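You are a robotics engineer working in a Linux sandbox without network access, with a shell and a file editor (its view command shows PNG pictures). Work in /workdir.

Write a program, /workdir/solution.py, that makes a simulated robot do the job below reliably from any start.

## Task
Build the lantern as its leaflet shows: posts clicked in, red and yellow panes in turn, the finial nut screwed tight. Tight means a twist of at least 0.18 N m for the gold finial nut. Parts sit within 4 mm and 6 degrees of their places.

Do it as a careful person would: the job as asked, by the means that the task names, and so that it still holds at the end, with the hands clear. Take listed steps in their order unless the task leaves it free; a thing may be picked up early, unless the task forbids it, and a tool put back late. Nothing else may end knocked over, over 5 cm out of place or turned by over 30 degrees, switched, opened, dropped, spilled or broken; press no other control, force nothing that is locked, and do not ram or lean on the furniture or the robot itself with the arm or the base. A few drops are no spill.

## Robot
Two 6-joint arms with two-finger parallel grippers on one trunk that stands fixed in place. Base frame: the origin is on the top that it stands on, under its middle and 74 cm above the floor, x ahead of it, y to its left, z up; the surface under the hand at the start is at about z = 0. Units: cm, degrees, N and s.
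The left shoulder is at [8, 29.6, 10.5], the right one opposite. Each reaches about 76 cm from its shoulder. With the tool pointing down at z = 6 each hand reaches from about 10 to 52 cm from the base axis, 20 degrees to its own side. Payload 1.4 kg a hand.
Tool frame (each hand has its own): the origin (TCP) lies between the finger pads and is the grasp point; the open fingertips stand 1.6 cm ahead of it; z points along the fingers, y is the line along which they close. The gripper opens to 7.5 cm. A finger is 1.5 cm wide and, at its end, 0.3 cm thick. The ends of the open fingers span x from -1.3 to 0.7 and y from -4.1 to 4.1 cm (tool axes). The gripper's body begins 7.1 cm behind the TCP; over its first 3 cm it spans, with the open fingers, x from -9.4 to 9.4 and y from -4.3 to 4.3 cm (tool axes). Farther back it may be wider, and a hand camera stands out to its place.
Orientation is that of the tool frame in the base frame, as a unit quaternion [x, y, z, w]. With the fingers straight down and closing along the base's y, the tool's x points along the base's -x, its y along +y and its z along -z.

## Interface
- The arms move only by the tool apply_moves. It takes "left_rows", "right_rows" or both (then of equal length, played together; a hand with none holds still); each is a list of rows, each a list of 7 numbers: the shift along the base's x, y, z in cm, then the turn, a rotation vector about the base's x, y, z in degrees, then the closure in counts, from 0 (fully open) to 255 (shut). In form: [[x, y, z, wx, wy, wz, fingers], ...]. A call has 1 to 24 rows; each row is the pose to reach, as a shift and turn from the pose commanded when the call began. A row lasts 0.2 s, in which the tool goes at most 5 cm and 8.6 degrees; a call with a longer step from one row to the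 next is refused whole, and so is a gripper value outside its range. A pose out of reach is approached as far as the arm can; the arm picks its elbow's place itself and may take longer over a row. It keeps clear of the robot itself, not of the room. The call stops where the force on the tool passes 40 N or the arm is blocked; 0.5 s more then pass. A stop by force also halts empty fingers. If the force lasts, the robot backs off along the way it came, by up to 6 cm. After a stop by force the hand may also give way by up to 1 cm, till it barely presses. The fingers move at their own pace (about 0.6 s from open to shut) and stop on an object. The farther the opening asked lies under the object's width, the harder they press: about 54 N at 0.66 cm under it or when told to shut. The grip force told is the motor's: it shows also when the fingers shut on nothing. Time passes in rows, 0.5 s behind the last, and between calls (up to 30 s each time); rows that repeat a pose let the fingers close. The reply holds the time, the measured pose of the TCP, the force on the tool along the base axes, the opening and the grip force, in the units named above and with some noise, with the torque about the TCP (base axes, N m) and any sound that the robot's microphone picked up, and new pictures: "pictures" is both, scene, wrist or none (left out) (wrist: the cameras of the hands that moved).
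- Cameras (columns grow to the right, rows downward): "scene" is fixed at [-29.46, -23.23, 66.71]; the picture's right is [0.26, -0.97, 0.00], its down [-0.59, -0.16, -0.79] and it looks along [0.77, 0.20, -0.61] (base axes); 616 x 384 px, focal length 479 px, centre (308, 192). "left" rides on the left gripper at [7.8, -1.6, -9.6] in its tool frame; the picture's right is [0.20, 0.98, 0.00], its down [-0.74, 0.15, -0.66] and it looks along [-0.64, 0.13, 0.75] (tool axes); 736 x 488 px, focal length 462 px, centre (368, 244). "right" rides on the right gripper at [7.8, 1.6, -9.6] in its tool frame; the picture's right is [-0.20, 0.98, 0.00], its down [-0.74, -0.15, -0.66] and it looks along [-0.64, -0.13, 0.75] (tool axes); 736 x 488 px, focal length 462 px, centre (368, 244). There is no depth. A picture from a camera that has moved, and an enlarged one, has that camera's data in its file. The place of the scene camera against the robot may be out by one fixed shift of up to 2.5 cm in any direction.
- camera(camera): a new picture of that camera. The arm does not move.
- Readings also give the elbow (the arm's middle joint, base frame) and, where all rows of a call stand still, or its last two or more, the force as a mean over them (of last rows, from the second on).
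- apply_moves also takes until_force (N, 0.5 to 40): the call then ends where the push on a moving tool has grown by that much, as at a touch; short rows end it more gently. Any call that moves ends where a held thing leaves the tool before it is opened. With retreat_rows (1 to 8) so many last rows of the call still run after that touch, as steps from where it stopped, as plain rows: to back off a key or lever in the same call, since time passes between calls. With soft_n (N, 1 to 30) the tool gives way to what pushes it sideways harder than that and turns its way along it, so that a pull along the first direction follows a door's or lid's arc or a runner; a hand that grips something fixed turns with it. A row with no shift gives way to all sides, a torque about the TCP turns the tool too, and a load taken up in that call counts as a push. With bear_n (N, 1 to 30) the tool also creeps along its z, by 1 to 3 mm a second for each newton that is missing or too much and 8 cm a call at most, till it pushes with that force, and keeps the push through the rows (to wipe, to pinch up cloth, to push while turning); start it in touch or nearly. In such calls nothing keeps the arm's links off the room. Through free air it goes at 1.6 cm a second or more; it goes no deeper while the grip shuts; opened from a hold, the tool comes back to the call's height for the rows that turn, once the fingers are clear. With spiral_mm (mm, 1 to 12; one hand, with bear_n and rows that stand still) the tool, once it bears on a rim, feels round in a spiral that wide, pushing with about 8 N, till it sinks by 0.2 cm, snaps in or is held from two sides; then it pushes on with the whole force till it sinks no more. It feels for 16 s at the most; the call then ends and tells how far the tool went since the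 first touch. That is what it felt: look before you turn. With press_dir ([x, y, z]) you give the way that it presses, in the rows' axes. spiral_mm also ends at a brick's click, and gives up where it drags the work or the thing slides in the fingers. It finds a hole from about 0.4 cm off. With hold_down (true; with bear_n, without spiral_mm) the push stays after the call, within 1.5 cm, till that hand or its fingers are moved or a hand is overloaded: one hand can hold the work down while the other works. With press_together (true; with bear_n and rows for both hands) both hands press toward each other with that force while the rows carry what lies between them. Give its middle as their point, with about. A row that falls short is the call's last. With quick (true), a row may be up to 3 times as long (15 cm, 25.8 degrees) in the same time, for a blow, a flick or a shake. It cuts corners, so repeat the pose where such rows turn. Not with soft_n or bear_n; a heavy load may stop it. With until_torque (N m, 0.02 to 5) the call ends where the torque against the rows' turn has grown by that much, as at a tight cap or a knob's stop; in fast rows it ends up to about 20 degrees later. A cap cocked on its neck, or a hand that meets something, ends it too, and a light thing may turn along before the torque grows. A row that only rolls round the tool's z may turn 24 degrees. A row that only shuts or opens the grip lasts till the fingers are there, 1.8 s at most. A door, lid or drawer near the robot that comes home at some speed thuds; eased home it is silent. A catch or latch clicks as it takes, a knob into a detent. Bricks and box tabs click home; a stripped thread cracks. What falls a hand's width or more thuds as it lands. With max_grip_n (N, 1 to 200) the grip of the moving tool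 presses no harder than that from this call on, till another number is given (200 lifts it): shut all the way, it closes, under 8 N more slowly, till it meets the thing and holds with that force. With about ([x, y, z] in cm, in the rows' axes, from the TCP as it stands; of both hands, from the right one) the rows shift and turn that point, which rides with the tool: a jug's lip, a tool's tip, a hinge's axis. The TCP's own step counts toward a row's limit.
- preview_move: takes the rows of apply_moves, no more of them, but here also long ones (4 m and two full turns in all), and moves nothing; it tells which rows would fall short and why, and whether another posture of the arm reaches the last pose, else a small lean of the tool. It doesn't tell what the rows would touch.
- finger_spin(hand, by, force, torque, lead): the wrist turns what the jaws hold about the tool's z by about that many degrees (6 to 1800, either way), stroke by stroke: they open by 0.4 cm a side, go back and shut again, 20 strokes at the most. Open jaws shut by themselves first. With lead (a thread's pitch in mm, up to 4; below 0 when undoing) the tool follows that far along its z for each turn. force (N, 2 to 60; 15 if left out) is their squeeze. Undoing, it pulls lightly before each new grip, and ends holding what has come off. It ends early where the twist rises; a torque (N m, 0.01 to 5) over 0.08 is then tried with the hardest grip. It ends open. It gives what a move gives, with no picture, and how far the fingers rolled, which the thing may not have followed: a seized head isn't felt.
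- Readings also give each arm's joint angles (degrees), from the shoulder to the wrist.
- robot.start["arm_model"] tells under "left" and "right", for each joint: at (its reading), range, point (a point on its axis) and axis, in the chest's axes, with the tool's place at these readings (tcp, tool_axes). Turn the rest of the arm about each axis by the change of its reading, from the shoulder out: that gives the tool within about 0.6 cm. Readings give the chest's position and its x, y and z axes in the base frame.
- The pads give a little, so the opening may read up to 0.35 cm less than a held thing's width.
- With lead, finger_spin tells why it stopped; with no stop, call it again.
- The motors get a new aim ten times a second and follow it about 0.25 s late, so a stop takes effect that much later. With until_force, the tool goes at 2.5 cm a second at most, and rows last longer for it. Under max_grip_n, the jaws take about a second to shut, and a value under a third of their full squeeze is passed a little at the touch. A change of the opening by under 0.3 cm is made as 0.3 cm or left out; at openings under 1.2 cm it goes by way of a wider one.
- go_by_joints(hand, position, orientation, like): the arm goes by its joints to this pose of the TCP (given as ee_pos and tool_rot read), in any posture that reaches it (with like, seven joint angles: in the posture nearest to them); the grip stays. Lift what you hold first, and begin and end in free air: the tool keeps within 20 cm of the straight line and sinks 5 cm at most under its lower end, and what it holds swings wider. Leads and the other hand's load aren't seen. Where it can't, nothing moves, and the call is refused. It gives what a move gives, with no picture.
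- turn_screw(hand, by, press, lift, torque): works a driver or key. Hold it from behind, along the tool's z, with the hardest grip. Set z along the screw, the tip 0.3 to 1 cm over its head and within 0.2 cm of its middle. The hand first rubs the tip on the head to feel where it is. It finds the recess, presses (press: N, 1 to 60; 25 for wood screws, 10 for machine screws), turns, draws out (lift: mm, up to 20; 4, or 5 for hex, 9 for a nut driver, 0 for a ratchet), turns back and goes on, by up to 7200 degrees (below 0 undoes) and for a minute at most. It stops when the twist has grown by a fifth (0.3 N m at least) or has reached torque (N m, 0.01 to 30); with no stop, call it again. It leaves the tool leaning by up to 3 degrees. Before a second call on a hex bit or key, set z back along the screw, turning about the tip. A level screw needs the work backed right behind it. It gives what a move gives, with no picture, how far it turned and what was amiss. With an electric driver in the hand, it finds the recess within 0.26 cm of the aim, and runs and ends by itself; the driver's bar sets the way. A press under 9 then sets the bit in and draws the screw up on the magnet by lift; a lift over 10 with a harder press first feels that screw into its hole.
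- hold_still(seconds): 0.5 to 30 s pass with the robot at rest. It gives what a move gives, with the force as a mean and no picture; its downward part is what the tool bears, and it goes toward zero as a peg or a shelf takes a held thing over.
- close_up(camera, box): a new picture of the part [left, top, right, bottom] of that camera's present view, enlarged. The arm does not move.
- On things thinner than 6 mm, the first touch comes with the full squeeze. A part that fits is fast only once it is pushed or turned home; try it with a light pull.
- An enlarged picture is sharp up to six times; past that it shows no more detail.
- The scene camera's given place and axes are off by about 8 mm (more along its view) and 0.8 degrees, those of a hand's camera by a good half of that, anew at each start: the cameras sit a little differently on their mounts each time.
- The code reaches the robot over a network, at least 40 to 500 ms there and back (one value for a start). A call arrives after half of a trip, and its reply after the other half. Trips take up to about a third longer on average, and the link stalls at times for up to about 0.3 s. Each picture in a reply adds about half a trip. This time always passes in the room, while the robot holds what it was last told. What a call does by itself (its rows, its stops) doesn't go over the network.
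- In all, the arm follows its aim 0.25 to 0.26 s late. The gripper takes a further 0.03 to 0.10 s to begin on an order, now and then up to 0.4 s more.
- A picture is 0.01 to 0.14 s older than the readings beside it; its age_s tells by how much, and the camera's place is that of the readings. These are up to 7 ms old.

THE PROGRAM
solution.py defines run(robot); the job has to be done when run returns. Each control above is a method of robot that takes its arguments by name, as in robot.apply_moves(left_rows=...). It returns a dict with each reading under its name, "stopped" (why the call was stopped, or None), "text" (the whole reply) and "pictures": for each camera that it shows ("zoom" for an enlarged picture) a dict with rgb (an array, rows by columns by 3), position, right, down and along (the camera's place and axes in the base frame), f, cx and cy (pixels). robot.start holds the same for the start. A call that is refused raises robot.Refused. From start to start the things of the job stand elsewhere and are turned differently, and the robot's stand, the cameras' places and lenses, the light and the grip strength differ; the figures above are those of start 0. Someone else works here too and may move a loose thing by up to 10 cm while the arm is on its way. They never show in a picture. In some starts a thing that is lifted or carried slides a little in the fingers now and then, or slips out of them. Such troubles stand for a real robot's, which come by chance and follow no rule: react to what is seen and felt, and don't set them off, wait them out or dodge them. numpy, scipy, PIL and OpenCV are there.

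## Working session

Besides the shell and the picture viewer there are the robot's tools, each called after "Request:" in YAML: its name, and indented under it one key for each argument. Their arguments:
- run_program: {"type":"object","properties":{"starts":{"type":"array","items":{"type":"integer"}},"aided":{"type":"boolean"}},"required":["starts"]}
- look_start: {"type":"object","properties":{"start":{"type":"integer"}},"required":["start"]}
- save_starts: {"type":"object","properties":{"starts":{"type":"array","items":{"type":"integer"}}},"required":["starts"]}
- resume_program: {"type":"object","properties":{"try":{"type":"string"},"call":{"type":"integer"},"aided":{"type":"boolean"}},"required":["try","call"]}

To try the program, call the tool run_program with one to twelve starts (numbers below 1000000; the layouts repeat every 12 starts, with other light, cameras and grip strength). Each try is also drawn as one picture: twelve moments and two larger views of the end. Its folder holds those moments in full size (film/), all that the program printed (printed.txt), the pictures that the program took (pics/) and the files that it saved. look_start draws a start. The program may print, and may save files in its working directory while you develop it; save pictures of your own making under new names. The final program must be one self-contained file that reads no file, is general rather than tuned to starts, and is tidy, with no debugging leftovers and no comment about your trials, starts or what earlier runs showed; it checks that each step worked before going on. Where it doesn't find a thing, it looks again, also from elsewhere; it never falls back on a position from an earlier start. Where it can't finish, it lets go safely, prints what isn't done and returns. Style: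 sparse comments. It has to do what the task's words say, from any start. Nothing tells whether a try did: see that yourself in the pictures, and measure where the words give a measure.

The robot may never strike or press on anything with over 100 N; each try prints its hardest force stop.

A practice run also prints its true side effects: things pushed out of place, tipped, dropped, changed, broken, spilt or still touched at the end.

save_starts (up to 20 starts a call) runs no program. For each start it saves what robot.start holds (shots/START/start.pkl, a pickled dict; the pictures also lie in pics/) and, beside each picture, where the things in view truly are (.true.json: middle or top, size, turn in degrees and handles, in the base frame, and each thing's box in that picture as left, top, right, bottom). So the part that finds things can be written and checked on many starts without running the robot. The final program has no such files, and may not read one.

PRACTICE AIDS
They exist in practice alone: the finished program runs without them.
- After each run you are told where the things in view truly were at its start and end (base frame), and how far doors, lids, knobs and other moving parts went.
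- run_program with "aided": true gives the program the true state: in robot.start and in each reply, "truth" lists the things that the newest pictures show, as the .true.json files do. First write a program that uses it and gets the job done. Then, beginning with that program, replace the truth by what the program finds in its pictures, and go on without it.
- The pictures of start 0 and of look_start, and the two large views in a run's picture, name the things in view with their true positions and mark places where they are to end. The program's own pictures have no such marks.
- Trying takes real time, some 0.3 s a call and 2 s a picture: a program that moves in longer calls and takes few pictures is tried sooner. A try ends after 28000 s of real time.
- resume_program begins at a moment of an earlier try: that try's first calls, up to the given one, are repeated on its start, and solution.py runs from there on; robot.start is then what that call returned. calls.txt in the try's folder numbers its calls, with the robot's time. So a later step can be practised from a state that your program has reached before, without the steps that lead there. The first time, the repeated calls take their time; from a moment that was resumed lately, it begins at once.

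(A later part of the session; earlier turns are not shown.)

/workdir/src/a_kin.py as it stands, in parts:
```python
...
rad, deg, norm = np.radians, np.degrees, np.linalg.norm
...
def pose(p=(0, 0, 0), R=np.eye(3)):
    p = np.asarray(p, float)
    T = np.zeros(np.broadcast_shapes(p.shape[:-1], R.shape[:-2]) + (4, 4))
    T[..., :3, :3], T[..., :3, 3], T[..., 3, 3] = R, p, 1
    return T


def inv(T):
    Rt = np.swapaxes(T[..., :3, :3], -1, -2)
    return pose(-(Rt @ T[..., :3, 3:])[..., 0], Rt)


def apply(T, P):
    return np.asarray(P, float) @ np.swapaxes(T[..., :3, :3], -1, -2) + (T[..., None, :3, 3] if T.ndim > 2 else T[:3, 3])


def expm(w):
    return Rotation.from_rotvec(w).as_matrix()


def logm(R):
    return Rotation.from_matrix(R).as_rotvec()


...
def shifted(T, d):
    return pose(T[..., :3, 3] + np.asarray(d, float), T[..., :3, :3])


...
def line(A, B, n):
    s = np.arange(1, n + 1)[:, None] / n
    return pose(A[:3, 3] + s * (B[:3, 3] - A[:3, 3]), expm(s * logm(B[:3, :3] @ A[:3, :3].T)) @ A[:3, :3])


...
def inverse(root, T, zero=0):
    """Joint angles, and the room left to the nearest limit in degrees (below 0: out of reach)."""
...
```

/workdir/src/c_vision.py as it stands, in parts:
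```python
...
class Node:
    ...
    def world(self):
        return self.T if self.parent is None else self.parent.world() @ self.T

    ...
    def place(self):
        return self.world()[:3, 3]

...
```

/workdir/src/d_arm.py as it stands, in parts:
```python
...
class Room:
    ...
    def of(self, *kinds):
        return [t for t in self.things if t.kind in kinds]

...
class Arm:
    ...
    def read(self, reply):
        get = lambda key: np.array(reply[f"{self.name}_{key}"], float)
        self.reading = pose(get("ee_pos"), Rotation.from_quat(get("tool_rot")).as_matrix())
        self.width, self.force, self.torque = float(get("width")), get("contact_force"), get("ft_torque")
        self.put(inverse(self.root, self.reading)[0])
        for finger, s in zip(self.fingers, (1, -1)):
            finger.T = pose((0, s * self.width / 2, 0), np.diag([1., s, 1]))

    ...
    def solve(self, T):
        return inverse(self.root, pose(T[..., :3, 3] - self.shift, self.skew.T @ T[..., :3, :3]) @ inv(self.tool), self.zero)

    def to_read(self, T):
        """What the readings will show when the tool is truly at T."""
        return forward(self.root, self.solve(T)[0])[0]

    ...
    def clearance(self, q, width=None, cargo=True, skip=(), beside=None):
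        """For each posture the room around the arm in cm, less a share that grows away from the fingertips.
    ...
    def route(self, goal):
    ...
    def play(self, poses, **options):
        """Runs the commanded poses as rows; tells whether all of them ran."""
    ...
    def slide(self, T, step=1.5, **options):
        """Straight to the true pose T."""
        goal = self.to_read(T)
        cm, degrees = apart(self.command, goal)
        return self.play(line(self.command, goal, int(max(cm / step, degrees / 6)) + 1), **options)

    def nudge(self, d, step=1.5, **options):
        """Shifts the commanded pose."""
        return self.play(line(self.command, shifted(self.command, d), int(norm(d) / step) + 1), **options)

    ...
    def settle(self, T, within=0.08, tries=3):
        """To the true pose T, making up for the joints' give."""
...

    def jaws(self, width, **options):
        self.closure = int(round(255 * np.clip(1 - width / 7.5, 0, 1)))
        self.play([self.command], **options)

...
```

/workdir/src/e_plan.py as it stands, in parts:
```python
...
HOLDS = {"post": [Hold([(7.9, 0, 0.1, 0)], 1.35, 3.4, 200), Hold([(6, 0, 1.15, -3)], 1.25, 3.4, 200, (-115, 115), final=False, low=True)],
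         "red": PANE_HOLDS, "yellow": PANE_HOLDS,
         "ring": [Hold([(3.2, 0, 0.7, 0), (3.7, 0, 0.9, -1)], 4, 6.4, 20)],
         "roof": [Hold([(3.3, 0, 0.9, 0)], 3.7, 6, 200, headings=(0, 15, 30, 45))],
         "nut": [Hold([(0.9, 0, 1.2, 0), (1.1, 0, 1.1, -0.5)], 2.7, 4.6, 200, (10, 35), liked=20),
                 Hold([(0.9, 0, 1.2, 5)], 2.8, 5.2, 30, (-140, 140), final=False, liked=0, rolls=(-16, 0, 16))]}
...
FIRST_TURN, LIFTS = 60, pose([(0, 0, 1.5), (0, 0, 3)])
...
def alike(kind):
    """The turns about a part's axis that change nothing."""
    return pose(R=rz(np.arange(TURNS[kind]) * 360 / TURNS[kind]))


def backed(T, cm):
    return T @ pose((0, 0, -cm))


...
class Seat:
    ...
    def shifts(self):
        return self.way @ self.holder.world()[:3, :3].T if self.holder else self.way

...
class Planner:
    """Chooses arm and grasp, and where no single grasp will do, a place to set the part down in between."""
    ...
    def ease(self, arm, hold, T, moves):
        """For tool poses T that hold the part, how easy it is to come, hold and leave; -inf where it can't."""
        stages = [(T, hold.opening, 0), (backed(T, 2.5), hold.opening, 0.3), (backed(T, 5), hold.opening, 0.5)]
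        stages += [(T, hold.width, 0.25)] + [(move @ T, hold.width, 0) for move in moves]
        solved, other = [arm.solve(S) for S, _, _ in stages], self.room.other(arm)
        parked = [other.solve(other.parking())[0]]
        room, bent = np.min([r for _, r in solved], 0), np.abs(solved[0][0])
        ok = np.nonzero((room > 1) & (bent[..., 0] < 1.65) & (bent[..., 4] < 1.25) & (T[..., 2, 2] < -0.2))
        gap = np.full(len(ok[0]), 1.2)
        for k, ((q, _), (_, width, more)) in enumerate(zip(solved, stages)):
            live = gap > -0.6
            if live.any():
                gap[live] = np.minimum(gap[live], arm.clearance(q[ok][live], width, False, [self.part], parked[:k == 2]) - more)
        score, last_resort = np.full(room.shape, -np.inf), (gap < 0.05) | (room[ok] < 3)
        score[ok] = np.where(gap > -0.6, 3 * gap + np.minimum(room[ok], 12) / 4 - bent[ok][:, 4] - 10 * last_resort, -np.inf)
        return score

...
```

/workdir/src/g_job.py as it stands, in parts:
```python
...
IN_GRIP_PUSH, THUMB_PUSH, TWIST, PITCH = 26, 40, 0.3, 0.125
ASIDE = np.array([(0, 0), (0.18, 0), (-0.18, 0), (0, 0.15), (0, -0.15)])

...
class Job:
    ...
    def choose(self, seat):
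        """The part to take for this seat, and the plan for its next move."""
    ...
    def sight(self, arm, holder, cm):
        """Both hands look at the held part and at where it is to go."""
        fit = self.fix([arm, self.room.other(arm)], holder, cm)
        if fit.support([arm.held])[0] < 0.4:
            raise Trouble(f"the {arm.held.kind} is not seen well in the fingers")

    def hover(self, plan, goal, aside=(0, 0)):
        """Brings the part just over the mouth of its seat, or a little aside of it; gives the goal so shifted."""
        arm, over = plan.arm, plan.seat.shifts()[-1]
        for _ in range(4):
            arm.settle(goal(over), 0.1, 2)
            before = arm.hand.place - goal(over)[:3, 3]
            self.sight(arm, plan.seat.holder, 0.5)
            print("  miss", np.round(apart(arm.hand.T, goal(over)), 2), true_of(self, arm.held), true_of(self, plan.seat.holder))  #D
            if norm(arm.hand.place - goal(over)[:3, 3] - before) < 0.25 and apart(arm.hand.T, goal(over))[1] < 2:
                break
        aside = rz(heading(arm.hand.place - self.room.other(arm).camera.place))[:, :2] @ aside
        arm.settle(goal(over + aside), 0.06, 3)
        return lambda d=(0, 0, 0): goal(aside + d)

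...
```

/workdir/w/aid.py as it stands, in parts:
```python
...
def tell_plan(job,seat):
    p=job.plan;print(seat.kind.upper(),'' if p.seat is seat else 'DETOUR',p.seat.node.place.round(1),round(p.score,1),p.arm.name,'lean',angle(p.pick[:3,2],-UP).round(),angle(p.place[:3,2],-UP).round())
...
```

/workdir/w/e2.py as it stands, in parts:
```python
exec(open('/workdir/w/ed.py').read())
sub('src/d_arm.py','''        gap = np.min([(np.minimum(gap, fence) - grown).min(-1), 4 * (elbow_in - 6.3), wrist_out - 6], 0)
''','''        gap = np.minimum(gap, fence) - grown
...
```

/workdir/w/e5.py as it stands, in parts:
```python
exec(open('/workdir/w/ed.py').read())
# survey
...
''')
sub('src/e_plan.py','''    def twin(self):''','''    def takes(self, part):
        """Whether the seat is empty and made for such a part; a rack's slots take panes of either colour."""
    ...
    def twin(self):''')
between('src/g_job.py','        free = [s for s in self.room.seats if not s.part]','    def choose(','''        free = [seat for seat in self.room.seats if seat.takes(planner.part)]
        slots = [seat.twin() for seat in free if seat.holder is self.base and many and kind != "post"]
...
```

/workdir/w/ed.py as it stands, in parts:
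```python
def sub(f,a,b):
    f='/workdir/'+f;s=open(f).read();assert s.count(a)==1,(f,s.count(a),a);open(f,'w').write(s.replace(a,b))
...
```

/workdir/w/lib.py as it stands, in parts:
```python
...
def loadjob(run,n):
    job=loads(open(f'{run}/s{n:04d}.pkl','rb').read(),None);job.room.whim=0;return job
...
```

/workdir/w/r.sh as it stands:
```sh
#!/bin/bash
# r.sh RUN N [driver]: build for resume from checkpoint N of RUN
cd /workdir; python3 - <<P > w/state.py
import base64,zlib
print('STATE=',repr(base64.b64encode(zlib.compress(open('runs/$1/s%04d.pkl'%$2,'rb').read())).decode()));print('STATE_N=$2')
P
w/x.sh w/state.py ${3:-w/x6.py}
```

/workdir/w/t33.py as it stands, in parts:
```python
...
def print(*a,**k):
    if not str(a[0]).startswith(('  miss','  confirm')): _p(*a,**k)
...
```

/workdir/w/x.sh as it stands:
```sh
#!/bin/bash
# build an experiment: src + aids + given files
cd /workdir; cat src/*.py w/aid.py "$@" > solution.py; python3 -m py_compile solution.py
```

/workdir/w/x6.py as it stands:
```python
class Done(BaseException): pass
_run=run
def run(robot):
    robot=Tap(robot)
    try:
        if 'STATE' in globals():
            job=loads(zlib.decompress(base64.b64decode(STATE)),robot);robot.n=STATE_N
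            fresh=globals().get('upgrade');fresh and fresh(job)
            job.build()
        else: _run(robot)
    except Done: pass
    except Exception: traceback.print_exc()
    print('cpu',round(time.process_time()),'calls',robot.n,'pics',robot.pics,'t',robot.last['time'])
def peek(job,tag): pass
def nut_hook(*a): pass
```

```bash
cd /workdir
cat > w/x10.py <<'E'
def corners(plan):
    a=plan.arm;W=inv(plan.seat.node.world())@a.held.world()
    return f"{apply(W,[(-2.53,0,0),(2.53,0,0)]).round(2).tolist()} F {a.force} tq {a.torque} dq {deg(a.q-inverse(a.root,a.command)[0]).round(2)}"
def enter(self,plan,goal):
    arm,seat=plan.arm,plan.seat
    for trial in range(6):
        aimed=self.hover(plan,goal);print('HOVER',trial,corners(plan))
        if trial%2==0:
            for k in range(6):
                arm.nudge((0,0,-.2),.3);print('  open',corners(plan))
        else:
            for z in (1.75,1.6,1.45,1.3,1.15,1):
                arm.settle(aimed((0,0,z)),0,1);print('  closed',z,corners(plan))
                if arm.force[2]>7: break
        self.sight(arm,seat.holder,.5);print('  SEEN',corners(plan))
        arm.slide(goal(seat.shifts()[-1]),.5)
    raise Done()
Job.enter=enter
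E
cat w/x6.py w/x10.py > /tmp/drv.py; w/r.sh 028_start119 569 /tmp/drv.py
```

```text
(no output)
```

Request:
resume_program:
  try: "028_start119"
  call: 569

```text
start 119: the program ran to its end; ended at 1079 s after 99 calls; force stops 0; side effects: lamp pane is still touched; picture: runs/029_start119/film.png
truly, at the start (base frame, cm): lantern base middle [36.0, -7.0, 7.2], turned -14.0 degrees; red lantern pane middle [52.5, -5.3, 5.1], turned -3.0 degrees; yellow lantern pane middle [61.1, -5.8, 5.1], turned -3.0 degrees; red lantern pane middle [61.5, 1.7, 5.1], turned -3.0 degrees; yellow lantern pane middle [52.9, 2.2, 5.1], turned -3.0 degrees; red lantern pane middle [53.4, 9.7, 5.1], turned -3.0 degrees; yellow lantern pane middle [61.9, 9.2, 5.1], turned -3.0 degrees; ring light middle [3.1, 14.7, 2.2], turned 36.0 degrees; lantern roof middle [34.2, 16.7, 1.9], turned -1.0 degrees; lantern post middle [13.0, 0.5, 5.3], turned 4.0 degrees; lantern post middle [20.0, 0.9, 5.3], turned 4.0 degrees; lantern post middle [12.5, 7.5, 5.3], turned 4.0 degrees; lantern post middle [19.5, 7.9, 5.3], turned 4.0 degrees; lantern post middle [12.0, 14.5, 5.3], turned 4.0 degrees; lantern post middle [19.0, 14.9, 5.3], turned 4.0 degrees; gold finial nut middle [16.2, -10.0, 1.3], turned 152.0 degrees
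truly, at the end (base frame, cm): lantern base middle [36.0, -7.0, 7.2], turned -13.0 degrees; red lantern pane middle [31.5, -2.7, 5.7], turned 47.0 degrees; yellow lantern pane middle [61.1, -5.7, 5.1], turned -3.0 degrees; red lantern pane middle [41.8, -5.3, 5.7], turned -73.0 degrees; yellow lantern pane middle [52.9, 2.2, 5.1], turned -3.0 degrees; red lantern pane middle [34.6, -13.3, 5.7], turned -13.0 degrees; yellow lantern pane middle [30.0, -8.9, 7.3], turned -74.0 degrees; ring light middle [35.9, -6.9, 4.8], turned -82.0 degrees; lantern roof middle [34.2, 16.7, 1.9], turned -1.0 degrees; lantern post middle [29.0, -5.3, 5.9], turned 58.0 degrees; lantern post middle [41.0, -1.8, 5.9], turned -24.0 degrees; lantern post middle [34.0, -0.1, 5.9], turned -32.0 degrees; lantern post middle [43.0, -8.7, 5.9], turned -34.0 degrees; lantern post middle [38.1, -13.9, 5.9], turned -62.0 degrees; lantern post middle [31.1, -12.2, 5.9], turned -36.0 degrees; gold finial nut middle [16.2, -10.0, 1.3], turned 152.0 degrees
15 -0.23  0.4   0.28  0.69]
  open [[-2.61, -0.02, 1.7], [2.45, -0.05, 1.7]] F [ 0.2 -1.7  1.5] tq [0.08 0.02 0.01] dq [ 0.11  0.06 -0.33  0.58  0.29  0.69]
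  open [[-2.7, -0.1, 1.52], [2.36, -0.13, 1.51]] F [ 0.6 -1.4  1.3] tq [0.07 0.04 0.  ] dq [ 0.05 -0.07 -0.3   0.81  0.26  0.74]
  open [[-2.68, -0.05, 1.38], [2.38, -0.07, 1.38]] F [ 0.9 -2.1  1.2] tq [ 0.06 -0.01  0.05] dq [ 0.11 -0.15 -0.29  0.75  0.29  0.69]
  open [[-2.69, -0.12, 1.15], [2.37, -0.16, 1.15]] F [-0.2 -0.1  1. ] tq [0.06 0.03 0.  ] dq [ 0.06 -0.21 -0.11  0.58  0.16  0.75]
  open [[-2.62, -0.17, 0.99], [2.44, -0.21, 0.99]] F [0.6 0.  1.4] tq [0.07 0.   0.04] dq [-0.06 -0.15 -0.26  0.66  0.27  0.68]
  open [[-2.68, -0.12, 0.85], [2.38, -0.16, 0.85]] F [ 0.3 -0.5  3.4] tq [0.05 0.05 0.04] dq [ 0.06 -0.27 -0.28  0.81  0.16  0.74]
  [654] fix base: 0.86:57/0.33:32 all 0.75:253 | 0.74:171/1.00:52 all 0.87:511 palm(1.6,0.2) palm(1.0,0.2) yellow(2.3,0.8) base(0.4,0.1)
  SEEN [[-2.65, 0.0, 0.88], [2.41, -0.12, 0.92]] F [ 0.3 -0.5  3.4] tq [0.05 0.05 0.04] dq [ 0.06 -0.27 -0.28  0.81  0.16  0.74]
  [658] fix base: 0.98:61/0.54:32 all 0.84:266 | 0.88:171/1.00:32 all 0.90:476 palm(0.7,0.2) palm(0.6,0.1) yellow(0.4,0.4) base(0.2,0.1)
  miss [0.11 0.76] None None
HOVER 5 [[-2.46, -0.02, 1.89], [2.6, 0.02, 1.9]] F [ 0.3 -0.1 -1.3] tq [-0.04 -0.02  0.01] dq [-0.21  0.09  0.38 -1.09  0.61 -0.05]
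  closed 1.75 [[-2.63, -0.0, 1.93], [2.43, 0.04, 1.91]] F [-0.6 -0.5 -0.3] tq [-0.03 -0.01  0.05] dq [-0.23 -0.1   0.07 -0.46  0.96 -0.4 ]
  closed 1.6 [[-2.66, -0.01, 1.46], [2.4, -0.04, 1.44]] F [ 2.3 -1.4  2.2] tq [0.09 0.07 0.03] dq [-0.19 -0.12  0.3  -0.42  0.7   0.02]
  closed 1.45 [[-2.61, -0.03, 1.43], [2.45, -0.05, 1.42]] F [-1.   1.1  1.1] tq [ 0.04  0.02 -0.02] dq [-0.23 -0.23  0.41 -0.31  0.6   0.32]
  closed 1.3 [[-2.59, 0.08, 1.32], [2.47, 0.07, 1.31]] F [-2.1  1.1 -0.1] tq [ 0.08 -0.06  0.04] dq [ 0.01 -0.16  0.2   0.03  0.28  0.42]
  closed 1.15 [[-2.48, -0.03, 1.3], [2.58, -0.05, 1.3]] F [-1.9  2.7  4. ] tq [ 0.22  0.11 -0.07] dq [-0.01 -0.18 -0.14  0.4   0.11  0.58]
  closed 1 [[-2.29, -0.07, 1.26], [2.77, -0.08, 1.32]] F [0.7 0.9 5. ] tq [ 0.26  0.14 -0.04] dq [-0.06 -0.39 -0.13 -0.04 -0.07  0.37]
  [667] fix base: 0.98:57/0.59:31 all 0.81:253 | 0.74:169/0.88:32 all 0.86:478 palm(1.0,0.2) palm(0.5,0.2) yellow(2.7,1.7) base(0.1,0.1)
  SEEN [[-2.56, 0.03, 1.43], [2.5, 0.02, 1.34]] F [0.7 0.9 5. ] tq [ 0.26  0.14 -0.04] dq [-0.06 -0.39 -0.13 -0.04 -0.07  0.37]
cpu 9 calls 668 pics 26 t 1078.5
```

```bash
cd /workdir; grep -v "fix base" runs/029_start119/printed.txt | cut -c1-170
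```

```text
CHECKPOINT 569 t=974
  watch 205 13.6 [[ 14. -27.  26.]] [  1. -15. 110.  82.  24. -13.]
  miss [0.05 1.02] None None
HOVER 0 [[-2.51, -0.09, 1.95], [2.55, -0.09, 1.95]] F [ 2.  -1.2 -1.5] tq [-0.01 -0.02 -0.03] dq [ 0.1   0.14 -0.1   0.27 -0.1   0.64]
  open [[-2.53, -0.08, 1.81], [2.53, -0.08, 1.8]] F [ 2.8 -2.2  2. ] tq [ 0.05  0.02 -0.05] dq [ 0.15  0.17 -0.32  0.56 -0.19  0.67]
  open [[-2.45, -0.11, 1.73], [2.61, -0.11, 1.73]] F [-0.4  2.6  0.8] tq [ 0.08  0.06 -0.04] dq [ 0.04  0.15 -0.53  0.69 -0.06  0.61]
  open [[-2.38, -0.1, 1.56], [2.68, -0.07, 1.58]] F [0.7 0.8 0.7] tq [ 0.02 -0.01 -0.04] dq [-0.03 -0.03 -0.21  0.17  0.2   0.41]
  open [[-2.32, -0.13, 1.41], [2.74, -0.12, 1.45]] F [ 1.3 -2.4  1.7] tq [ 0.07  0.03 -0.05] dq [-0.12  0.01 -0.36  0.23  0.23  0.41]
  open [[-2.24, -0.09, 1.36], [2.82, -0.08, 1.42]] F [1.  0.1 5.7] tq [0.34 0.14 0.03] dq [ 0.   -0.15 -0.36  0.09 -0.01  0.45]
  open [[-2.08, -0.11, 1.31], [2.98, -0.09, 1.41]] F [-0.6  0.7  6.7] tq [ 0.28  0.16 -0.03] dq [-0.1  -0.29 -0.32 -0.27  0.14  0.23]
  SEEN [[-2.3, 0.13, 1.5], [2.76, 0.18, 1.5]] F [-0.6  0.7  6.7] tq [ 0.28  0.16 -0.03] dq [-0.1  -0.29 -0.32 -0.27  0.14  0.23]
  miss [0.31 0.52] None None
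HOVER 1 [[-2.67, -0.08, 1.72], [2.39, -0.08, 1.69]] F [ 0.6 -2.5  0.7] tq [ 0.03 -0.02 -0.03] dq [ 0.04  0.09 -0.23  0.14 -0.15  0.34]
  closed 1.75 [[-2.74, -0.05, 1.59], [2.32, -0.04, 1.55]] F [ 1.7 -3.   0.2] tq [-0.02  0.04 -0.03] dq [-0.1   0.07 -0.05  0.38  0.22  0.3 ]
  closed 1.6 [[-2.71, 0.04, 1.56], [2.35, 0.07, 1.54]] F [ 0.1 -0.6 -0.4] tq [0.06 0.04 0.04] dq [-0.14 -0.1   0.11  0.57  0.64  0.25]
  closed 1.45 [[-2.48, 0.08, 1.63], [2.58, 0.1, 1.65]] F [-1.8  1.7  1.3] tq [0.08 0.06 0.04] dq [-0.05 -0.3   0.05  0.55  0.67  0.2 ]
  closed 1.3 [[-2.36, -0.01, 1.39], [2.7, -0.02, 1.43]] F [-3.   3.1  1.7] tq [0.1  0.02 0.  ] dq [-0.03 -0.32  0.05  0.19  0.5   0.13]
  closed 1.15 [[-2.32, 0.04, 1.33], [2.74, 0.02, 1.38]] F [-4.4  5.2  2.8] tq [0.15 0.09 0.04] dq [ 0.15 -0.41  0.04 -0.23 -0.02  0.21]
  closed 1 [[-2.15, -0.09, 1.28], [2.91, -0.12, 1.36]] F [-3.   5.5  4.2] tq [ 0.11  0.17 -0.03] dq [ 0.06 -0.58  0.04 -0.92 -0.4   0.2 ]
  SEEN [[-2.28, -0.02, 1.54], [2.78, -0.03, 1.5]] F [-3.   5.5  4.2] tq [ 0.11  0.17 -0.03] dq [ 0.06 -0.58  0.04 -0.92 -0.4   0.2 ]
  miss [0.25 0.73] None None
HOVER 2 [[-2.51, 0.15, 2.01], [2.55, 0.15, 2.02]] F [-0.3  1.1 -2.6] tq [-0.02 -0.09 -0.02] dq [ 0.07 -0.18  0.4  -0.35  0.15  0.75]
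  open [[-2.46, 0.1, 2.01], [2.6, 0.1, 2.03]] F [-0.5  1.9 -0.9] tq [ 0.03 -0.03 -0.01] dq [ 0.04 -0.26  0.03  0.05  0.09  0.67]
  open [[-2.57, 0.14, 1.78], [2.49, 0.15, 1.78]] F [ 0.1 -0.9  2. ] tq [0.09 0.04 0.04] dq [ 0.12 -0.32  0.1   0.18  0.14  0.63]
  open [[-2.49, 0.02, 1.6], [2.57, 0.01, 1.6]] F [-0.6  0.1  1.4] tq [ 0.06  0.03 -0.02] dq [-0.02 -0.19 -0.11  0.3   0.05  0.62]
  open [[-2.52, 0.11, 1.4], [2.54, 0.11, 1.42]] F [ 0.2 -0.5  1.6] tq [ 0.11  0.05 -0.05] dq [ 0.12 -0.28  0.06  0.1   0.01  0.62]
  open [[-2.45, 0.15, 1.34], [2.61, 0.15, 1.37]] F [-0.3 -0.4  4.3] tq [0.3  0.09 0.03] dq [ 0.17 -0.39 -0.    0.05 -0.03  0.61]
  open [[-2.44, 0.17, 1.31], [2.62, 0.17, 1.35]] F [-1.7  2.2  6.4] tq [0.29 0.11 0.04] dq [ 0.21 -0.5  -0.28  0.4  -0.11  0.68]
  SEEN [[-2.27, -0.01, 1.46], [2.79, -0.0, 1.53]] F [-1.7  2.2  6.4] tq [0.29 0.11 0.04] dq [ 0.21 -0.5  -0.28  0.4  -0.11  0.68]
  miss [0.4  0.94] None None
HOVER 3 [[-2.75, -0.14, 1.72], [2.31, -0.13, 1.69]] F [ 2.5 -3.1  0.9] tq [ 0.08  0.02 -0.05] dq [ 0.09 -0.08 -0.01  0.26 -0.14  0.64]
  closed 1.75 [[-2.59, 0.06, 1.85], [2.47, 0.07, 1.84]] F [-1.4  3.2 -1. ] tq [0.05 0.   0.  ] dq [ 0.18 -0.19 -0.16  0.57 -0.06  0.59]
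  closed 1.6 [[-2.46, -0.01, 1.59], [2.6, -0.01, 1.6]] F [ 0.6 -0.5  0.7] tq [0.06 0.04 0.  ] dq [ 0.2  -0.14 -0.1   0.33 -0.15  0.53]
  closed 1.45 [[-2.52, -0.02, 1.49], [2.54, -0.02, 1.5]] F [-0.3  0.   1.4] tq [0.03 0.04 0.02] dq [ 0.23 -0.25  0.01  0.2  -0.25  0.47]
  closed 1.3 [[-2.56, 0.01, 1.31], [2.5, 0.02, 1.32]] F [-0.9  2.5  3.2] tq [ 0.16  0.06 -0.01] dq [ 0.27 -0.42  0.25  0.   -0.23  0.4 ]
  closed 1.15 [[-2.55, -0.03, 1.27], [2.51, -0.03, 1.27]] F [-3.2  7.1  2.4] tq [ 0.17  0.09 -0.06] dq [ 0.26 -0.54  0.11  0.26 -0.24  0.37]
  closed 1 [[-2.34, 0.08, 1.24], [2.72, 0.08, 1.26]] F [-2.5  3.3  6.6] tq [ 0.31  0.19 -0.01] dq [ 0.34 -0.51 -0.31  0.36 -0.34  0.31]
  SEEN [[-2.46, 0.03, 1.52], [2.6, 0.08, 1.43]] F [-2.5  3.3  6.6] tq [ 0.31  0.19 -0.01] dq [ 0.34 -0.51 -0.31  0.36 -0.34  0.31]
  miss [0.14 0.42] None None
HOVER 4 [[-2.6, -0.02, 1.82], [2.46, -0.04, 1.81]] F [ 0.7 -1.1 -1.4] tq [ 0.03 -0.01  0.  ] dq [ 0.12  0.15 -0.23  0.4   0.28  0.69]
  open [[-2.61, -0.02, 1.7], [2.45, -0.05, 1.7]] F [ 0.2 -1.7  1.5] tq [0.08 0.02 0.01] dq [ 0.11  0.06 -0.33  0.58  0.29  0.69]
  open [[-2.7, -0.1, 1.52], [2.36, -0.13, 1.51]] F [ 0.6 -1.4  1.3] tq [0.07 0.04 0.  ] dq [ 0.05 -0.07 -0.3   0.81  0.26  0.74]
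  open [[-2.68, -0.05, 1.38], [2.38, -0.07, 1.38]] F [ 0.9 -2.1  1.2] tq [ 0.06 -0.01  0.05] dq [ 0.11 -0.15 -0.29  0.75  0.29  0.69]
  open [[-2.69, -0.12, 1.15], [2.37, -0.16, 1.15]] F [-0.2 -0.1  1. ] tq [0.06 0.03 0.  ] dq [ 0.06 -0.21 -0.11  0.58  0.16  0.75]
  open [[-2.62, -0.17, 0.99], [2.44, -0.21, 0.99]] F [0.6 0.  1.4] tq [0.07 0.   0.04] dq [-0.06 -0.15 -0.26  0.66  0.27  0.68]
  open [[-2.68, -0.12, 0.85], [2.38, -0.16, 0.85]] F [ 0.3 -0.5  3.4] tq [0.05 0.05 0.04] dq [ 0.06 -0.27 -0.28  0.81  0.16  0.74]
  SEEN [[-2.65, 0.0, 0.88], [2.41, -0.12, 0.92]] F [ 0.3 -0.5  3.4] tq [0.05 0.05 0.04] dq [ 0.06 -0.27 -0.28  0.81  0.16  0.74]
  miss [0.11 0.76] None None
HOVER 5 [[-2.46, -0.02, 1.89], [2.6, 0.02, 1.9]] F [ 0.3 -0.1 -1.3] tq [-0.04 -0.02  0.01] dq [-0.21  0.09  0.38 -1.09  0.61 -0.05]
  closed 1.75 [[-2.63, -0.0, 1.93], [2.43, 0.04, 1.91]] F [-0.6 -0.5 -0.3] tq [-0.03 -0.01  0.05] dq [-0.23 -0.1   0.07 -0.46  0.96 -0.4 ]
  closed 1.6 [[-2.66, -0.01, 1.46], [2.4, -0.04, 1.44]] F [ 2.3 -1.4  2.2] tq [0.09 0.07 0.03] dq [-0.19 -0.12  0.3  -0.42  0.7   0.02]
  closed 1.45 [[-2.61, -0.03, 1.43], [2.45, -0.05, 1.42]] F [-1.   1.1  1.1] tq [ 0.04  0.02 -0.02] dq [-0.23 -0.23  0.41 -0.31  0.6   0.32]
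  closed 1.3 [[-2.59, 0.08, 1.32], [2.47, 0.07, 1.31]] F [-2.1  1.1 -0.1] tq [ 0.08 -0.06  0.04] dq [ 0.01 -0.16  0.2   0.03  0.28  0.42]
  closed 1.15 [[-2.48, -0.03, 1.3], [2.58, -0.05, 1.3]] F [-1.9  2.7  4. ] tq [ 0.22  0.11 -0.07] dq [-0.01 -0.18 -0.14  0.4   0.11  0.58]
  closed 1 [[-2.29, -0.07, 1.26], [2.77, -0.08, 1.32]] F [0.7 0.9 5. ] tq [ 0.26  0.14 -0.04] dq [-0.06 -0.39 -0.13 -0.04 -0.07  0.37]
  SEEN [[-2.56, 0.03, 1.43], [2.5, 0.02, 1.34]] F [0.7 0.9 5. ] tq [ 0.26  0.14 -0.04] dq [-0.06 -0.39 -0.13 -0.04 -0.07  0.37]
cpu 9 calls 668 pics 26 t 1078.5
```

```bash
cd /workdir; cat > w/x10.py <<'E'
def bottom(plan):
    a=plan.arm;W=inv(plan.seat.node.world())@a.held.world();return W[:3,3].round(2)
def settle2(self,T,within,tries,gain=1):
    tip=self.held.T[:3,3]
    for n in range(tries):
        goal=self.to_read(T)
        miss,twist=apply(goal,tip)-apply(self.reading,tip),logm(goal[:3,:3]@self.reading[:3,:3].T)
        askew=deg(norm(twist))>1
        if norm(miss*(1,1,.5))<within and not askew: return n
        R=expm(twist*askew)@self.command[:3,:3]
        aim=pose(apply(self.command,tip)+gain*miss-R@tip,R)
        self.play([aim])
    return tries
def enter(self,plan,goal):
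    arm,seat=plan.arm,plan.seat;rng=np.random.default_rng(0)
    self.hover(plan,goal);over=seat.shifts()[-1]+(0,0,.3);out={}
    for trial in range(32):
        arm.slide(goal(over+rng.normal(0,.25,3)*(1,1,.5)+(0,0,.1)),.5);v=trial%4;n0=TAP[0].n
        if v==0: arm.settle(goal(over),.06,3)
        if v==1: settle2(arm,goal(over),.06,6)
        if v==2: settle2(arm,goal(over),.06,6,.7)
        if v==3:
            arm.slide(goal(over+(0,0,.8)),.5);up=arm.command.copy();tip=arm.held.T[:3,3]
            for k in range(3):
                arm.nudge((0,0,-.8),.3);m=(apply(arm.to_read(goal(over)),tip)-apply(arm.reading,tip))*(1,1,0)
                if norm(m)<.07 or k==2: break
                up=shifted(up,m);arm.play([up])
        b=bottom(plan);n=TAP[0].n-n0;arm.nudge((0,0,-.45),.3);c=bottom(plan);print(v,n,b,c);out.setdefault(v,[]).append(np.r_[b[:2],c[:2],n])
    for v,x in out.items(): print('RMS',v,np.sqrt(np.mean(np.square(x),0)).round(3),'mean',np.mean(x,0).round(2))
    raise Done()
Job.enter=enter
E
cat w/x6.py w/x10.py > /tmp/drv.py; w/r.sh 028_start119 569 /tmp/drv.py
```

```text
(no output)
```

Request:
resume_program:
  try: "028_start119"
  call: 569

```text
start 119: the program ran to its end; ended at 1239 s after 226 calls; force stops 0; side effects: lamp pane is still touched; picture: runs/030_start119/film.png
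truly, at the start (base frame, cm): lantern base middle [36.0, -7.0, 7.2], turned -14.0 degrees; red lantern pane middle [52.5, -5.3, 5.1], turned -3.0 degrees; yellow lantern pane middle [61.1, -5.8, 5.1], turned -3.0 degrees; red lantern pane middle [61.5, 1.7, 5.1], turned -3.0 degrees; yellow lantern pane middle [52.9, 2.2, 5.1], turned -3.0 degrees; red lantern pane middle [53.4, 9.7, 5.1], turned -3.0 degrees; yellow lantern pane middle [61.9, 9.2, 5.1], turned -3.0 degrees; ring light middle [3.1, 14.7, 2.2], turned 36.0 degrees; lantern roof middle [34.2, 16.7, 1.9], turned -1.0 degrees; lantern post middle [13.0, 0.5, 5.3], turned 4.0 degrees; lantern post middle [20.0, 0.9, 5.3], turned 4.0 degrees; lantern post middle [12.5, 7.5, 5.3], turned 4.0 degrees; lantern post middle [19.5, 7.9, 5.3], turned 4.0 degrees; lantern post middle [12.0, 14.5, 5.3], turned 4.0 degrees; lantern post middle [19.0, 14.9, 5.3], turned 4.0 degrees; gold finial nut middle [16.2, -10.0, 1.3], turned 152.0 degrees
truly, at the end (base frame, cm): lantern base middle [36.0, -7.0, 7.2], turned -14.0 degrees; red lantern pane middle [31.5, -2.6, 5.7], turned 47.0 degrees; yellow lantern pane middle [61.1, -5.7, 5.1], turned -3.0 degrees; red lantern pane middle [41.8, -5.3, 5.7], turned -74.0 degrees; yellow lantern pane middle [52.9, 2.2, 5.1], turned -3.0 degrees; red lantern pane middle [34.5, -13.3, 5.7], turned -14.0 degrees; yellow lantern pane middle [30.2, -8.9, 7.7], turned -74.0 degrees; ring light middle [35.9, -6.9, 4.8], turned -82.0 degrees; lantern roof middle [34.2, 16.7, 1.9], turned -1.0 degrees; lantern post middle [29.0, -5.3, 5.9], turned 58.0 degrees; lantern post middle [41.0, -1.8, 5.9], turned -24.0 degrees; lantern post middle [34.0, -0.1, 5.9], turned -32.0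 degrees; lantern post middle [43.0, -8.7, 5.9], turned -34.0 degrees; lantern post middle [38.0, -13.9, 5.9], turned -62.0 degrees; lantern post middle [31.0, -12.2, 5.9], turned -36.0 degrees; gold finial nut middle [16.2, -10.0, 1.3], turned 152.0 degrees
CHECKPOINT 569 t=974
  watch 205 13.6 [[ 14. -27.  26.]] [  1. -15. 110.  82.  24. -13.]
  [574] fix base: 0.91:75/1.00:74 all 0.85:352 | 0.85:156/0.99:77 all 0.92:505 palm(3.4,0.2) palm(2.6,0.4) yellow(1.2,0.8) base(0.2,0.1)
  [582] fix base: 0.96:75/1.00:23 all 0.88:308 | 0.86:172/0.77:53 all 0.88:509 palm(1.1,0.2) palm(0.2,0.2) yellow(3.2,1.4) base(0.5,0.1)
  miss [0.11 1.23] None None
0 3 [ 0.07 -0.04  2.3 ] [-0.23 -0.05  1.68]
1 5 [-0.04 -0.02  2.18] [-0.05 -0.01  1.58]
2 5 [-0.03 -0.02  2.19] [-0.09 -0.09  1.8 ]
3 6 [-0.05  0.01  2.37] [-0.1   0.05  1.91]
0 3 [-0.24 -0.06  1.99] [-0.3  -0.16  1.69]
1 1 [0.   0.05 2.25] [-0.18 -0.08  1.76]
2 4 [ 0.02 -0.04  2.23] [ 0.05 -0.08  1.83]
3 6 [-0.03  0.02  2.36] [-0.1  -0.04  1.82]
0 3 [-0.08 -0.11  2.19] [-0.24 -0.16  1.75]
1 6 [-0.08 -0.1   2.14] [-0.2   0.07  1.75]
2 5 [-0.05 -0.03  2.18] [-0.11  0.    1.89]
3 6 [0.02 0.12 2.43] [-0.01  0.02  1.91]
0 3 [0.1  0.14 2.42] [0.06 0.1  1.96]
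1 6 [0.06 0.07 2.18] [0.08 0.03 1.79]
2 3 [0.01 0.01 2.22] [-0.03 -0.01  1.91]
3 4 [0.04 0.02 2.51] [0.04 0.02 1.97]
0 2 [-0.04 -0.05  2.21] [-0.07 -0.04  1.91]
1 6 [ 0.07 -0.01  2.27] [-0.05  0.06  1.84]
2 6 [0.04 0.06 2.22] [-0.06  0.03  1.81]
3 6 [-0.14 -0.07  2.21] [-0.12 -0.1   1.97]
0 3 [-0.08  0.01  2.04] [-0.04  0.15  1.82]
1 4 [-0.02  0.03  2.24] [-0.15 -0.02  1.87]
2 4 [-0.03 -0.01  2.11] [0.01 0.11 1.9 ]
3 6 [-0.21  0.11  2.46] [-0.15  0.04  1.98]
0 3 [-0.04 -0.06  2.23] [-0.12 -0.    1.95]
1 6 [0.09 0.12 2.31] [-0.09  0.03  1.95]
2 6 [0.07 0.01 2.14] [ 0.03 -0.01  1.98]
3 4 [-0.03  0.02  2.43] [-0.1  -0.06  2.  ]
0 3 [-0.06  0.01  2.21] [-0.13 -0.01  1.77]
1 6 [ 0.   -0.04  2.14] [0.04 0.08 1.89]
2 6 [-0.02  0.1   2.18] [-0.09  0.07  1.8 ]
3 6 [0.16 0.02 2.41] [0.08 0.03 2.  ]
RMS 0 [0.11 0.07 0.17 0.1  2.89] mean [-0.05 -0.02 -0.13 -0.02  2.88]
RMS 1 [0.06 0.07 0.12 0.05 5.27] mean [ 0.01  0.01 -0.07  0.02  5.  ]
RMS 2 [0.04 0.05 0.07 0.06 4.99] mean [ 0.    0.01 -0.04  0.    4.88]
RMS 3 [0.11 0.06 0.1  0.05 5.57] mean [-0.03  0.03 -0.06 -0.01  5.5 ]
cpu 3 calls 795 pics 4 t 1238.6
```

```bash
cd /workdir; cp -r src w/src_bak9; cat w/ed.py; python3 - <<'E'
exec(open('/workdir/w/ed.py').read())
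sub('src/d_arm.py','''    def jaws(self, width, **options):''','''    def steady(self, T):
        """Like settle, but finer, and for the lower end of the held part."""
        goal, tip = self.to_read(T), self.held.T[:3, 3]
        for _ in range(7):
            miss, twist = apply(goal, tip) - apply(self.reading, tip), logm(goal[:3, :3] @ self.reading[:3, :3].T)
            askew = deg(norm(twist)) > 1
            if norm(miss * (1, 1, 0.5)) < 0.06 and not askew:
                break
            R = expm(twist * askew) @ self.command[:3, :3]
            aim = pose(apply(self.command, tip) + 0.7 * miss - R @ tip, R)
            self.play(line(self.command, aim, int(max(norm(miss), deg(norm(twist)) / 4)) + 1))

    def jaws(self, width, **options):''')
sub('src/g_job.py','arm.settle(goal(over + aside), 0.06, 3)','arm.steady(goal(over + aside))')
sub('src/g_job.py','ASIDE = np.array([(0, 0), (0.18, 0), (-0.18, 0), (0, 0.15), (0, -0.15)])','ASIDE = 0.17 * np.array([(0, 0), (1, 0), (-1, 0), (0, 1), (0, -1), (1, 1), (-1, -1), (1, -1), (-1, 1)])')
E
cat > /tmp/c.py <<'E'
exec(open('/workdir/w/lib.py').read())
for n in (47,67,88):
    job=loadjob('/workdir/runs/028_start119',n);room=job.room;ring=room.of('ring')[0];print('ring',ring.place,[ (t.kind,t.place.round(1).tolist()) for t in room.of('post rack')])
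    P=Planner(room,ring)
    for arm in room.arms:
        hold=HOLDS['ring'][0]
        T=(ring.world()@alike('ring'))[None]@hold.poses[:,None]
        stages = [(T, hold.opening, 0), (backed(T, 2.5), hold.opening, 0.3), (backed(T, 5), hold.opening, 0.5)]+[(T, hold.width, 0.25)] + [(move @ T, hold.width, 0) for move in LIFTS]
        solved=[arm.solve(S) for S,_,_ in stages];rm=np.min([r for _,r in solved],0);bent=np.abs(solved[0][0])
        a=rm>1;b=a&(bent[...,0]<1.65);c=b&(bent[...,4]<1.25);print(arm.name,a.sum(),b.sum(),c.sum())
        ok=np.nonzero(a)
        if not a.any(): continue
        G=np.array([arm.clearance(q[ok],w,False,[ring],[])-m for (q,_),(_,w,m) in zip(solved,stages)])
        o=np.argsort(-G.min(0))
        for k in list(o[:4])+[k for k in o if c[ok][k]][:4]: print('  ',c[ok][k],G[:,k].round(1),deg(solved[0][0][ok][k]).round(),rm[ok][k].round(1),'z',T[ok][k][:3,2].round(2))
E
python3 /tmp/c.py
```

```text
def sub(f,a,b):
    f='/workdir/'+f;s=open(f).read();assert s.count(a)==1,(f,s.count(a),a);open(f,'w').write(s.replace(a,b))
def between(f,a,b,new):
    f='/workdir/'+f;s=open(f).read();i=s.index(a);j=s.index(b,i+1) if b else len(s);open(f,'w').write(s[:i]+new+s[j:])
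ring [ 2.01 14.49 -0.  ] [('post rack', [14.9, 7.9, 0.0])]
left 848 350 350
   False [1.8 1.8 1.6 1.6 2.1 2.1] [-119.  -18.  137.   57.    0.   62.] 18.7 z [-0.  0. -1.]
   False [1.8 2.1 2.5 1.5 2.3 2.8] [-123.  -15.  136.   58.    4.   57.] 18.0 z [ 0.09  0.01 -1.  ]
   False [1.5 1.8 1.6 1.3 2.1 2.1] [-119.  -17.  138.   55.    0.   62.] 20.3 z [-0.  0. -1.]
   False [1.5 1.8 2.3 1.3 2.  2.5] [-123.  -14.  137.   56.    4.   58.] 19.7 z [ 0.09  0.01 -1.  ]
   True [ 0.1  0.   1.4 -0.1  0.4 -0.8] [-94. -19. 139.  63. -24. 108.] 2.7 z [-0.41  0.12 -0.91]
   True [ 0.1  0.5  1.8 -0.1 -0.  -1.1] [-94. -19. 138.  64. -24. 108.] 2.4 z [-0.41  0.12 -0.91]
   True [-1.1 -0.7 -0.8 -1.4 -0.5 -0.5] [-91. -12. 134.  57.  -3. -40.] 18.5 z [-0.06  0.06 -1.  ]
   True [-0.9 -1.2 -1.4 -1.2 -0.9 -0.9] [-94. -16. 136.  56.   0. -44.] 19.7 z [-0.  0. -1.]
right 673 355 355
   True [-0.5 -0.7 -0.7 -0.8 -0.5 -0.5] [87. 42. 67. 69.  6. 81.] 6.9 z [-0.09 -0.01 -1.  ]
   True [-0.1 -1.1 -0.8 -0.4 -0.1 -0.1] [ 86.  39.  72.  65.  36. -89.] 11.2 z [-0.57  0.07 -0.82]
   True [-0.2 -1.  -1.3 -0.5 -0.2 -0.2] [ 86.  39.  73.  63.  36. -89.] 12.9 z [-0.57  0.07 -0.82]
   True [-1.1 -0.8  0.1 -1.3 -0.9 -1. ] [ 88.  35.  77.  57.  30. -75.] 20.6 z [-0.48  0.14 -0.87]
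   True [-0.5 -0.7 -0.7 -0.8 -0.5 -0.5] [87. 42. 67. 69.  6. 81.] 6.9 z [-0.09 -0.01 -1.  ]
   True [-0.1 -1.1 -0.8 -0.4 -0.1 -0.1] [ 86.  39.  72.  65.  36. -89.] 11.2 z [-0.57  0.07 -0.82]
   True [-0.2 -1.  -1.3 -0.5 -0.2 -0.2] [ 86.  39.  73.  63.  36. -89.] 12.9 z [-0.57  0.07 -0.82]
   True [-1.1 -0.8  0.1 -1.3 -0.9 -1. ] [ 88.  35.  77.  57.  30. -75.] 20.6 z [-0.48  0.14 -0.87]
ring [ 2.14 14.36 -0.  ] [('post rack', [15.0, 7.9, 0.0])]
left 867 363 363
   False [1.9 1.9 1.7 1.7 2.2 2.2] [-119.  -18.  138.   57.    0.   66.] 18.4 z [-0.  0. -1.]
   False [1.8 2.4 2.8 1.6 2.5 3.1] [-123.  -15.  137.   58.    4.   62.] 18.0 z [ 0.09 -0.   -1.  ]
   False [1.7 2.2 2.6 1.4 2.2 2.9] [-123.  -15.  138.   56.    4.   62.] 19.7 z [ 0.09 -0.   -1.  ]
   False [1.4 1.7 2.1 1.1 1.9 2.4] [-125.  -18.  138.   58.    5.   70.] 17.8 z [ 0.08 -0.02 -1.  ]
   True [-0.4  0.  -0.1 -0.6  0.2  0.2] [-89. -13. 135.  57.  -3. -44.] 18.5 z [-0.07  0.06 -1.  ]
   True [-0.4 -0.7 -0.9 -0.7 -0.4 -0.4] [-93. -17. 136.  56.   0. -48.] 19.6 z [-0.  0. -1.]
   True [-0.7 -0.7 -0.9 -0.7 -0.4 -0.4] [-93. -16. 138.  54.   0. -48.] 21.2 z [-0.  0. -1.]
   True [-0.9  0.2  1.  -1.1  0.1  1.1] [-86.  -9. 133.  59.  -7. -41.] 17.2 z [-0.13  0.11 -0.98]
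right 695 380 380
   True [-0.5 -0.6 -0.6 -0.8 -0.4 -0.4] [87. 43. 64. 71.  6. 76.] 5.2 z [-0.09 -0.01 -1.  ]
   True [-0.5 -0.5 -0.6 -0.8 -0.4 -0.4] [87. 40. 70. 68.  6. 86.] 8.8 z [-0.09  0.   -1.  ]
   True [-0.8 -0.9  0.1 -1.1 -0.8 -0.8] [ 88.  37.  75.  61.  30. -82.] 15.8 z [-0.49  0.1  -0.87]
   True [-0.9 -1.1 -0.6 -1.2 -0.9 -0.9] [ 88.  37.  76.  60.  30. -82.] 17.4 z [-0.49  0.1  -0.87]
   True [-0.5 -0.6 -0.6 -0.8 -0.4 -0.4] [87. 43. 64. 71.  6. 76.] 5.2 z [-0.09 -0.01 -1.  ]
   True [-0.5 -0.5 -0.6 -0.8 -0.4 -0.4] [87. 40. 70. 68.  6. 86.] 8.8 z [-0.09  0.   -1.  ]
   True [-0.8 -0.9  0.1 -1.1 -0.8 -0.8] [ 88.  37.  75.  61.  30. -82.] 15.8 z [-0.49  0.1  -0.87]
   True [-0.9 -1.1 -0.6 -1.2 -0.9 -0.9] [ 88.  37.  76.  60.  30. -82.] 17.4 z [-0.49  0.1  -0.87]
ring [ 1.94 14.47 -0.  ] [('post rack', [14.9, 7.7, 0.0])]
left 850 355 355
   False [1.8 1.9 1.7 1.6 2.2 2.2] [-119.  -18.  137.   57.    0.   62.] 18.7 z [-0.  0. -1.]
   False [1.8 2.1 2.5 1.5 2.3 2.8] [-123.  -15.  136.   58.    4.   58.] 18.1 z [ 0.09  0.   -1.  ]
   False [1.6 1.9 1.7 1.3 2.2 2.2] [-119.  -17.  138.   55.    0.   62.] 20.3 z [-0.  0. -1.]
   False [1.5 1.9 2.3 1.3 2.  2.5] [-123.  -14.  137.   56.    4.   58.] 19.7 z [ 0.09  0.   -1.  ]
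   True [ 0.1  0.   1.4 -0.2  0.4 -0.4] [-94. -18. 139.  63. -24. 108.] 2.3 z [-0.4   0.13 -0.91]
   True [ 0.1  0.4  1.6 -0.2  0.5 -0.7] [-94. -19. 137.  65. -24. 109.] 2.0 z [-0.4   0.13 -0.91]
   True [-1.3 -0.9 -1.  -1.5 -0.7 -0.7] [-91. -12. 134.  57.  -3. -40.] 18.5 z [-0.06  0.06 -1.  ]
   True [-1.1 -1.4 -1.6 -1.3 -1.1 -1.1] [-94. -16. 136.  56.   0. -43.] 19.8 z [-0.  0. -1.]
right 676 354 354
   True [-0.5 -0.6 -0.6 -0.8 -0.4 -0.4] [87. 38. 72. 66.  6. 92.] 10.7 z [-0.09  0.01 -1.  ]
   True [-0.5 -0.7 -0.7 -0.8 -0.5 -0.5] [87. 41. 67. 69.  6. 82.] 7.3 z [-0.09 -0.   -1.  ]
   True [-0.1 -1.  -0.8 -0.4 -0.1 -0.1] [ 86.  38.  73.  64.  36. -88.] 12.1 z [-0.57  0.07 -0.82]
   True [-0.3 -1.  -1.2 -0.5 -0.2 -0.2] [ 86.  39.  74.  62.  36. -88.] 13.8 z [-0.57  0.07 -0.82]
   True [-0.5 -0.6 -0.6 -0.8 -0.4 -0.4] [87. 38. 72. 66.  6. 92.] 10.7 z [-0.09  0.01 -1.  ]
   True [-0.5 -0.7 -0.7 -0.8 -0.5 -0.5] [87. 41. 67. 69.  6. 82.] 7.3 z [-0.09 -0.   -1.  ]
   True [-0.1 -1.  -0.8 -0.4 -0.1 -0.1] [ 86.  38.  73.  64.  36. -88.] 12.1 z [-0.57  0.07 -0.82]
   True [-0.3 -1.  -1.2 -0.5 -0.2 -0.2] [ 86.  39.  74.  62.  36. -88.] 13.8 z [-0.57  0.07 -0.82]
```

```bash
cd /workdir; python3 - <<'E'
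exec(open('/workdir/w/ed.py').read())
sub('src/e_plan.py','(bent[..., 0] < 1.65) & ','(bent[..., 0] < 2.25) & ')
sub('src/e_plan.py','''        score[ok] = np.where(gap > -0.6, 3 * gap + np.minimum(room[ok], 12) / 4 - bent[ok][:, 4] - 10 * last_resort, -np.inf)''','''        strain = bent[ok][:, 4] + 4 * (bent[ok][:, 0] > 1.65) + 10 * last_resort
        score[ok] = np.where(gap > -0.6, 3 * gap + np.minimum(room[ok], 12) / 4 - strain, -np.inf)''')
E
cat w/t33.py | cut -c1-220; cat > /tmp/c.py <<'E'
exec(open('/workdir/w/lib.py').read())
for n in (47,67,88):
    job=loadjob('/workdir/runs/028_start119',n);part,job.plan=job.choose(job.steps[0]);tell_plan(job,job.steps[0]);a=job.plan.arm;print(deg(a.solve(job.plan.pick)[0]).round())
    print(deg(a.route(a.solve(backed(job.plan.pick,5))[0])).round())
E
python3 /tmp/c.py
```

```text
# dry run with a perfect robot and no vision
exec(open('w/lib.py').read())
import sys;exec(open('w/layout_table.py').read())
class Done(Exception): pass
class Sim(Fake):
    def __init__(s,start):
        s.start=start;s.last={k:v for k,v in start.items() if k!='pictures'};s.n=0;s.t=0;s.truth=None;s.offline=1;s.pics=0;s.strokes=0
    def apply_moves(s,left_rows=None,right_rows=None,**o):
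        name='left' if left_rows else 'right';rows=np.array(left_rows or right_rows);s.n+=1;s.t+=.2*len(rows)+.8;r=s.last=dict(s.last,stopped=None,text='',time=s.t)
        R0=Rotation.from_quat(r[name+'_tool_rot']).as_matrix();P=pose(np.array(r[name+'_ee_pos'])+rows[:,:3],expm(rad(rows[:,3:6]))@R0)
        A=np.r_[pose(r[name+'_ee_pos'],R0)[None],P];st=np.array([apart(a,b) for a,b in zip(A,A[1:])]).max(0)
        assert st[0]<5 and st[1]<8.6,st
        arm=getattr(s.job.room,name);room=inverse(arm.root,P)[1]
        if room.min()<-1.5: print('  REACH',name,room.min().round(1),traceback.extract_stack()[-4].name,traceback.extract_stack()[-3].name)
        r[name+'_ee_pos']=P[-1,:3,3];r[name+'_tool_rot']=Rotation.from_matrix(P[-1,:3,:3]).as_quat()
        w=7.5*(1-rows[-1,6]/255)
        if rows[-1,6]==255 and 'max_grip_n' in o and s.job.plan: w=s.job.plan.hold.width
        elif rows[-1,6]==255: w=r[name+'_width'] if arm.closure==255 and getattr(arm,'was',0)==255 else 0
        arm.was=rows[-1,6];r[name+'_width']=w
        if traceback.extract_stack()[-4].name=='press': r['text']='heard: snap'
        if 'until_torque' in o:
            s.strokes+=1;r[name+'_ft_torque']=[0,0,.5*(s.strokes>3)]
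            if s.strokes>3: r['text']='the torque grew';r['stopped']='x';r[name+'_ee_pos']=P[0,:3,3];r[name+'_tool_rot']=Rotation.from_matrix(P[0,:3,:3]).as_quat()
        return r
class Good:
    def support(s,*a): return 1,100
Job.fix=lambda *a,**k:Good();show=peek=nut_hook=checkpoint=on_cut=lambda *a:0;true_of=lambda *a:0
Survey.review=lambda s:0
_lag=Arm.lag
Arm.lag=lambda a:-1 if a.robot.strokes==1 else _lag(a)
_p=print
def print(*a,**k):
    if not str(a[0]).startswith(('  miss','  confirm')): _p(*a,**k)
def setup(s):
    d=pickle.load(open(f'shots/{s}/start.pkl','rb'));r=Sim(d);TAP[:]=[r];job=r.job=Job(r)
    for a in job.room.arms: a.rise()
    truth_setup(job,LAYOUTS[s%12]);return job
if __name__=='__main__':
  for s in map(int,sys.argv[1:]):
    print('== layout',s);t0=time.time()
    try: job=setup(s);job.build()
    except Exception: traceback.print_exc(file=sys.stdout)
    print('cpu',round(time.time()-t0),'calls',job.robot.n,'t',round(job.robot.t),flush=True)
RING DETOUR [12. -6.  0.] 6.1 left lean 0.0 0.0
[-119.  -17.  138.   55.    0.   62.]Traceback (most recent call last):
  File "/tmp/c.py", line 4, in <module>
    print(deg(a.route(a.solve(backed(job.plan.pick,5))[0])).round())
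              ~~~~~~~^^^^^^^^^^^^^^^^^^^^^^^^^^^^^^^^^^^^^
  File "<string>", line 776, in route
Trouble: no clear way for the left arm
```

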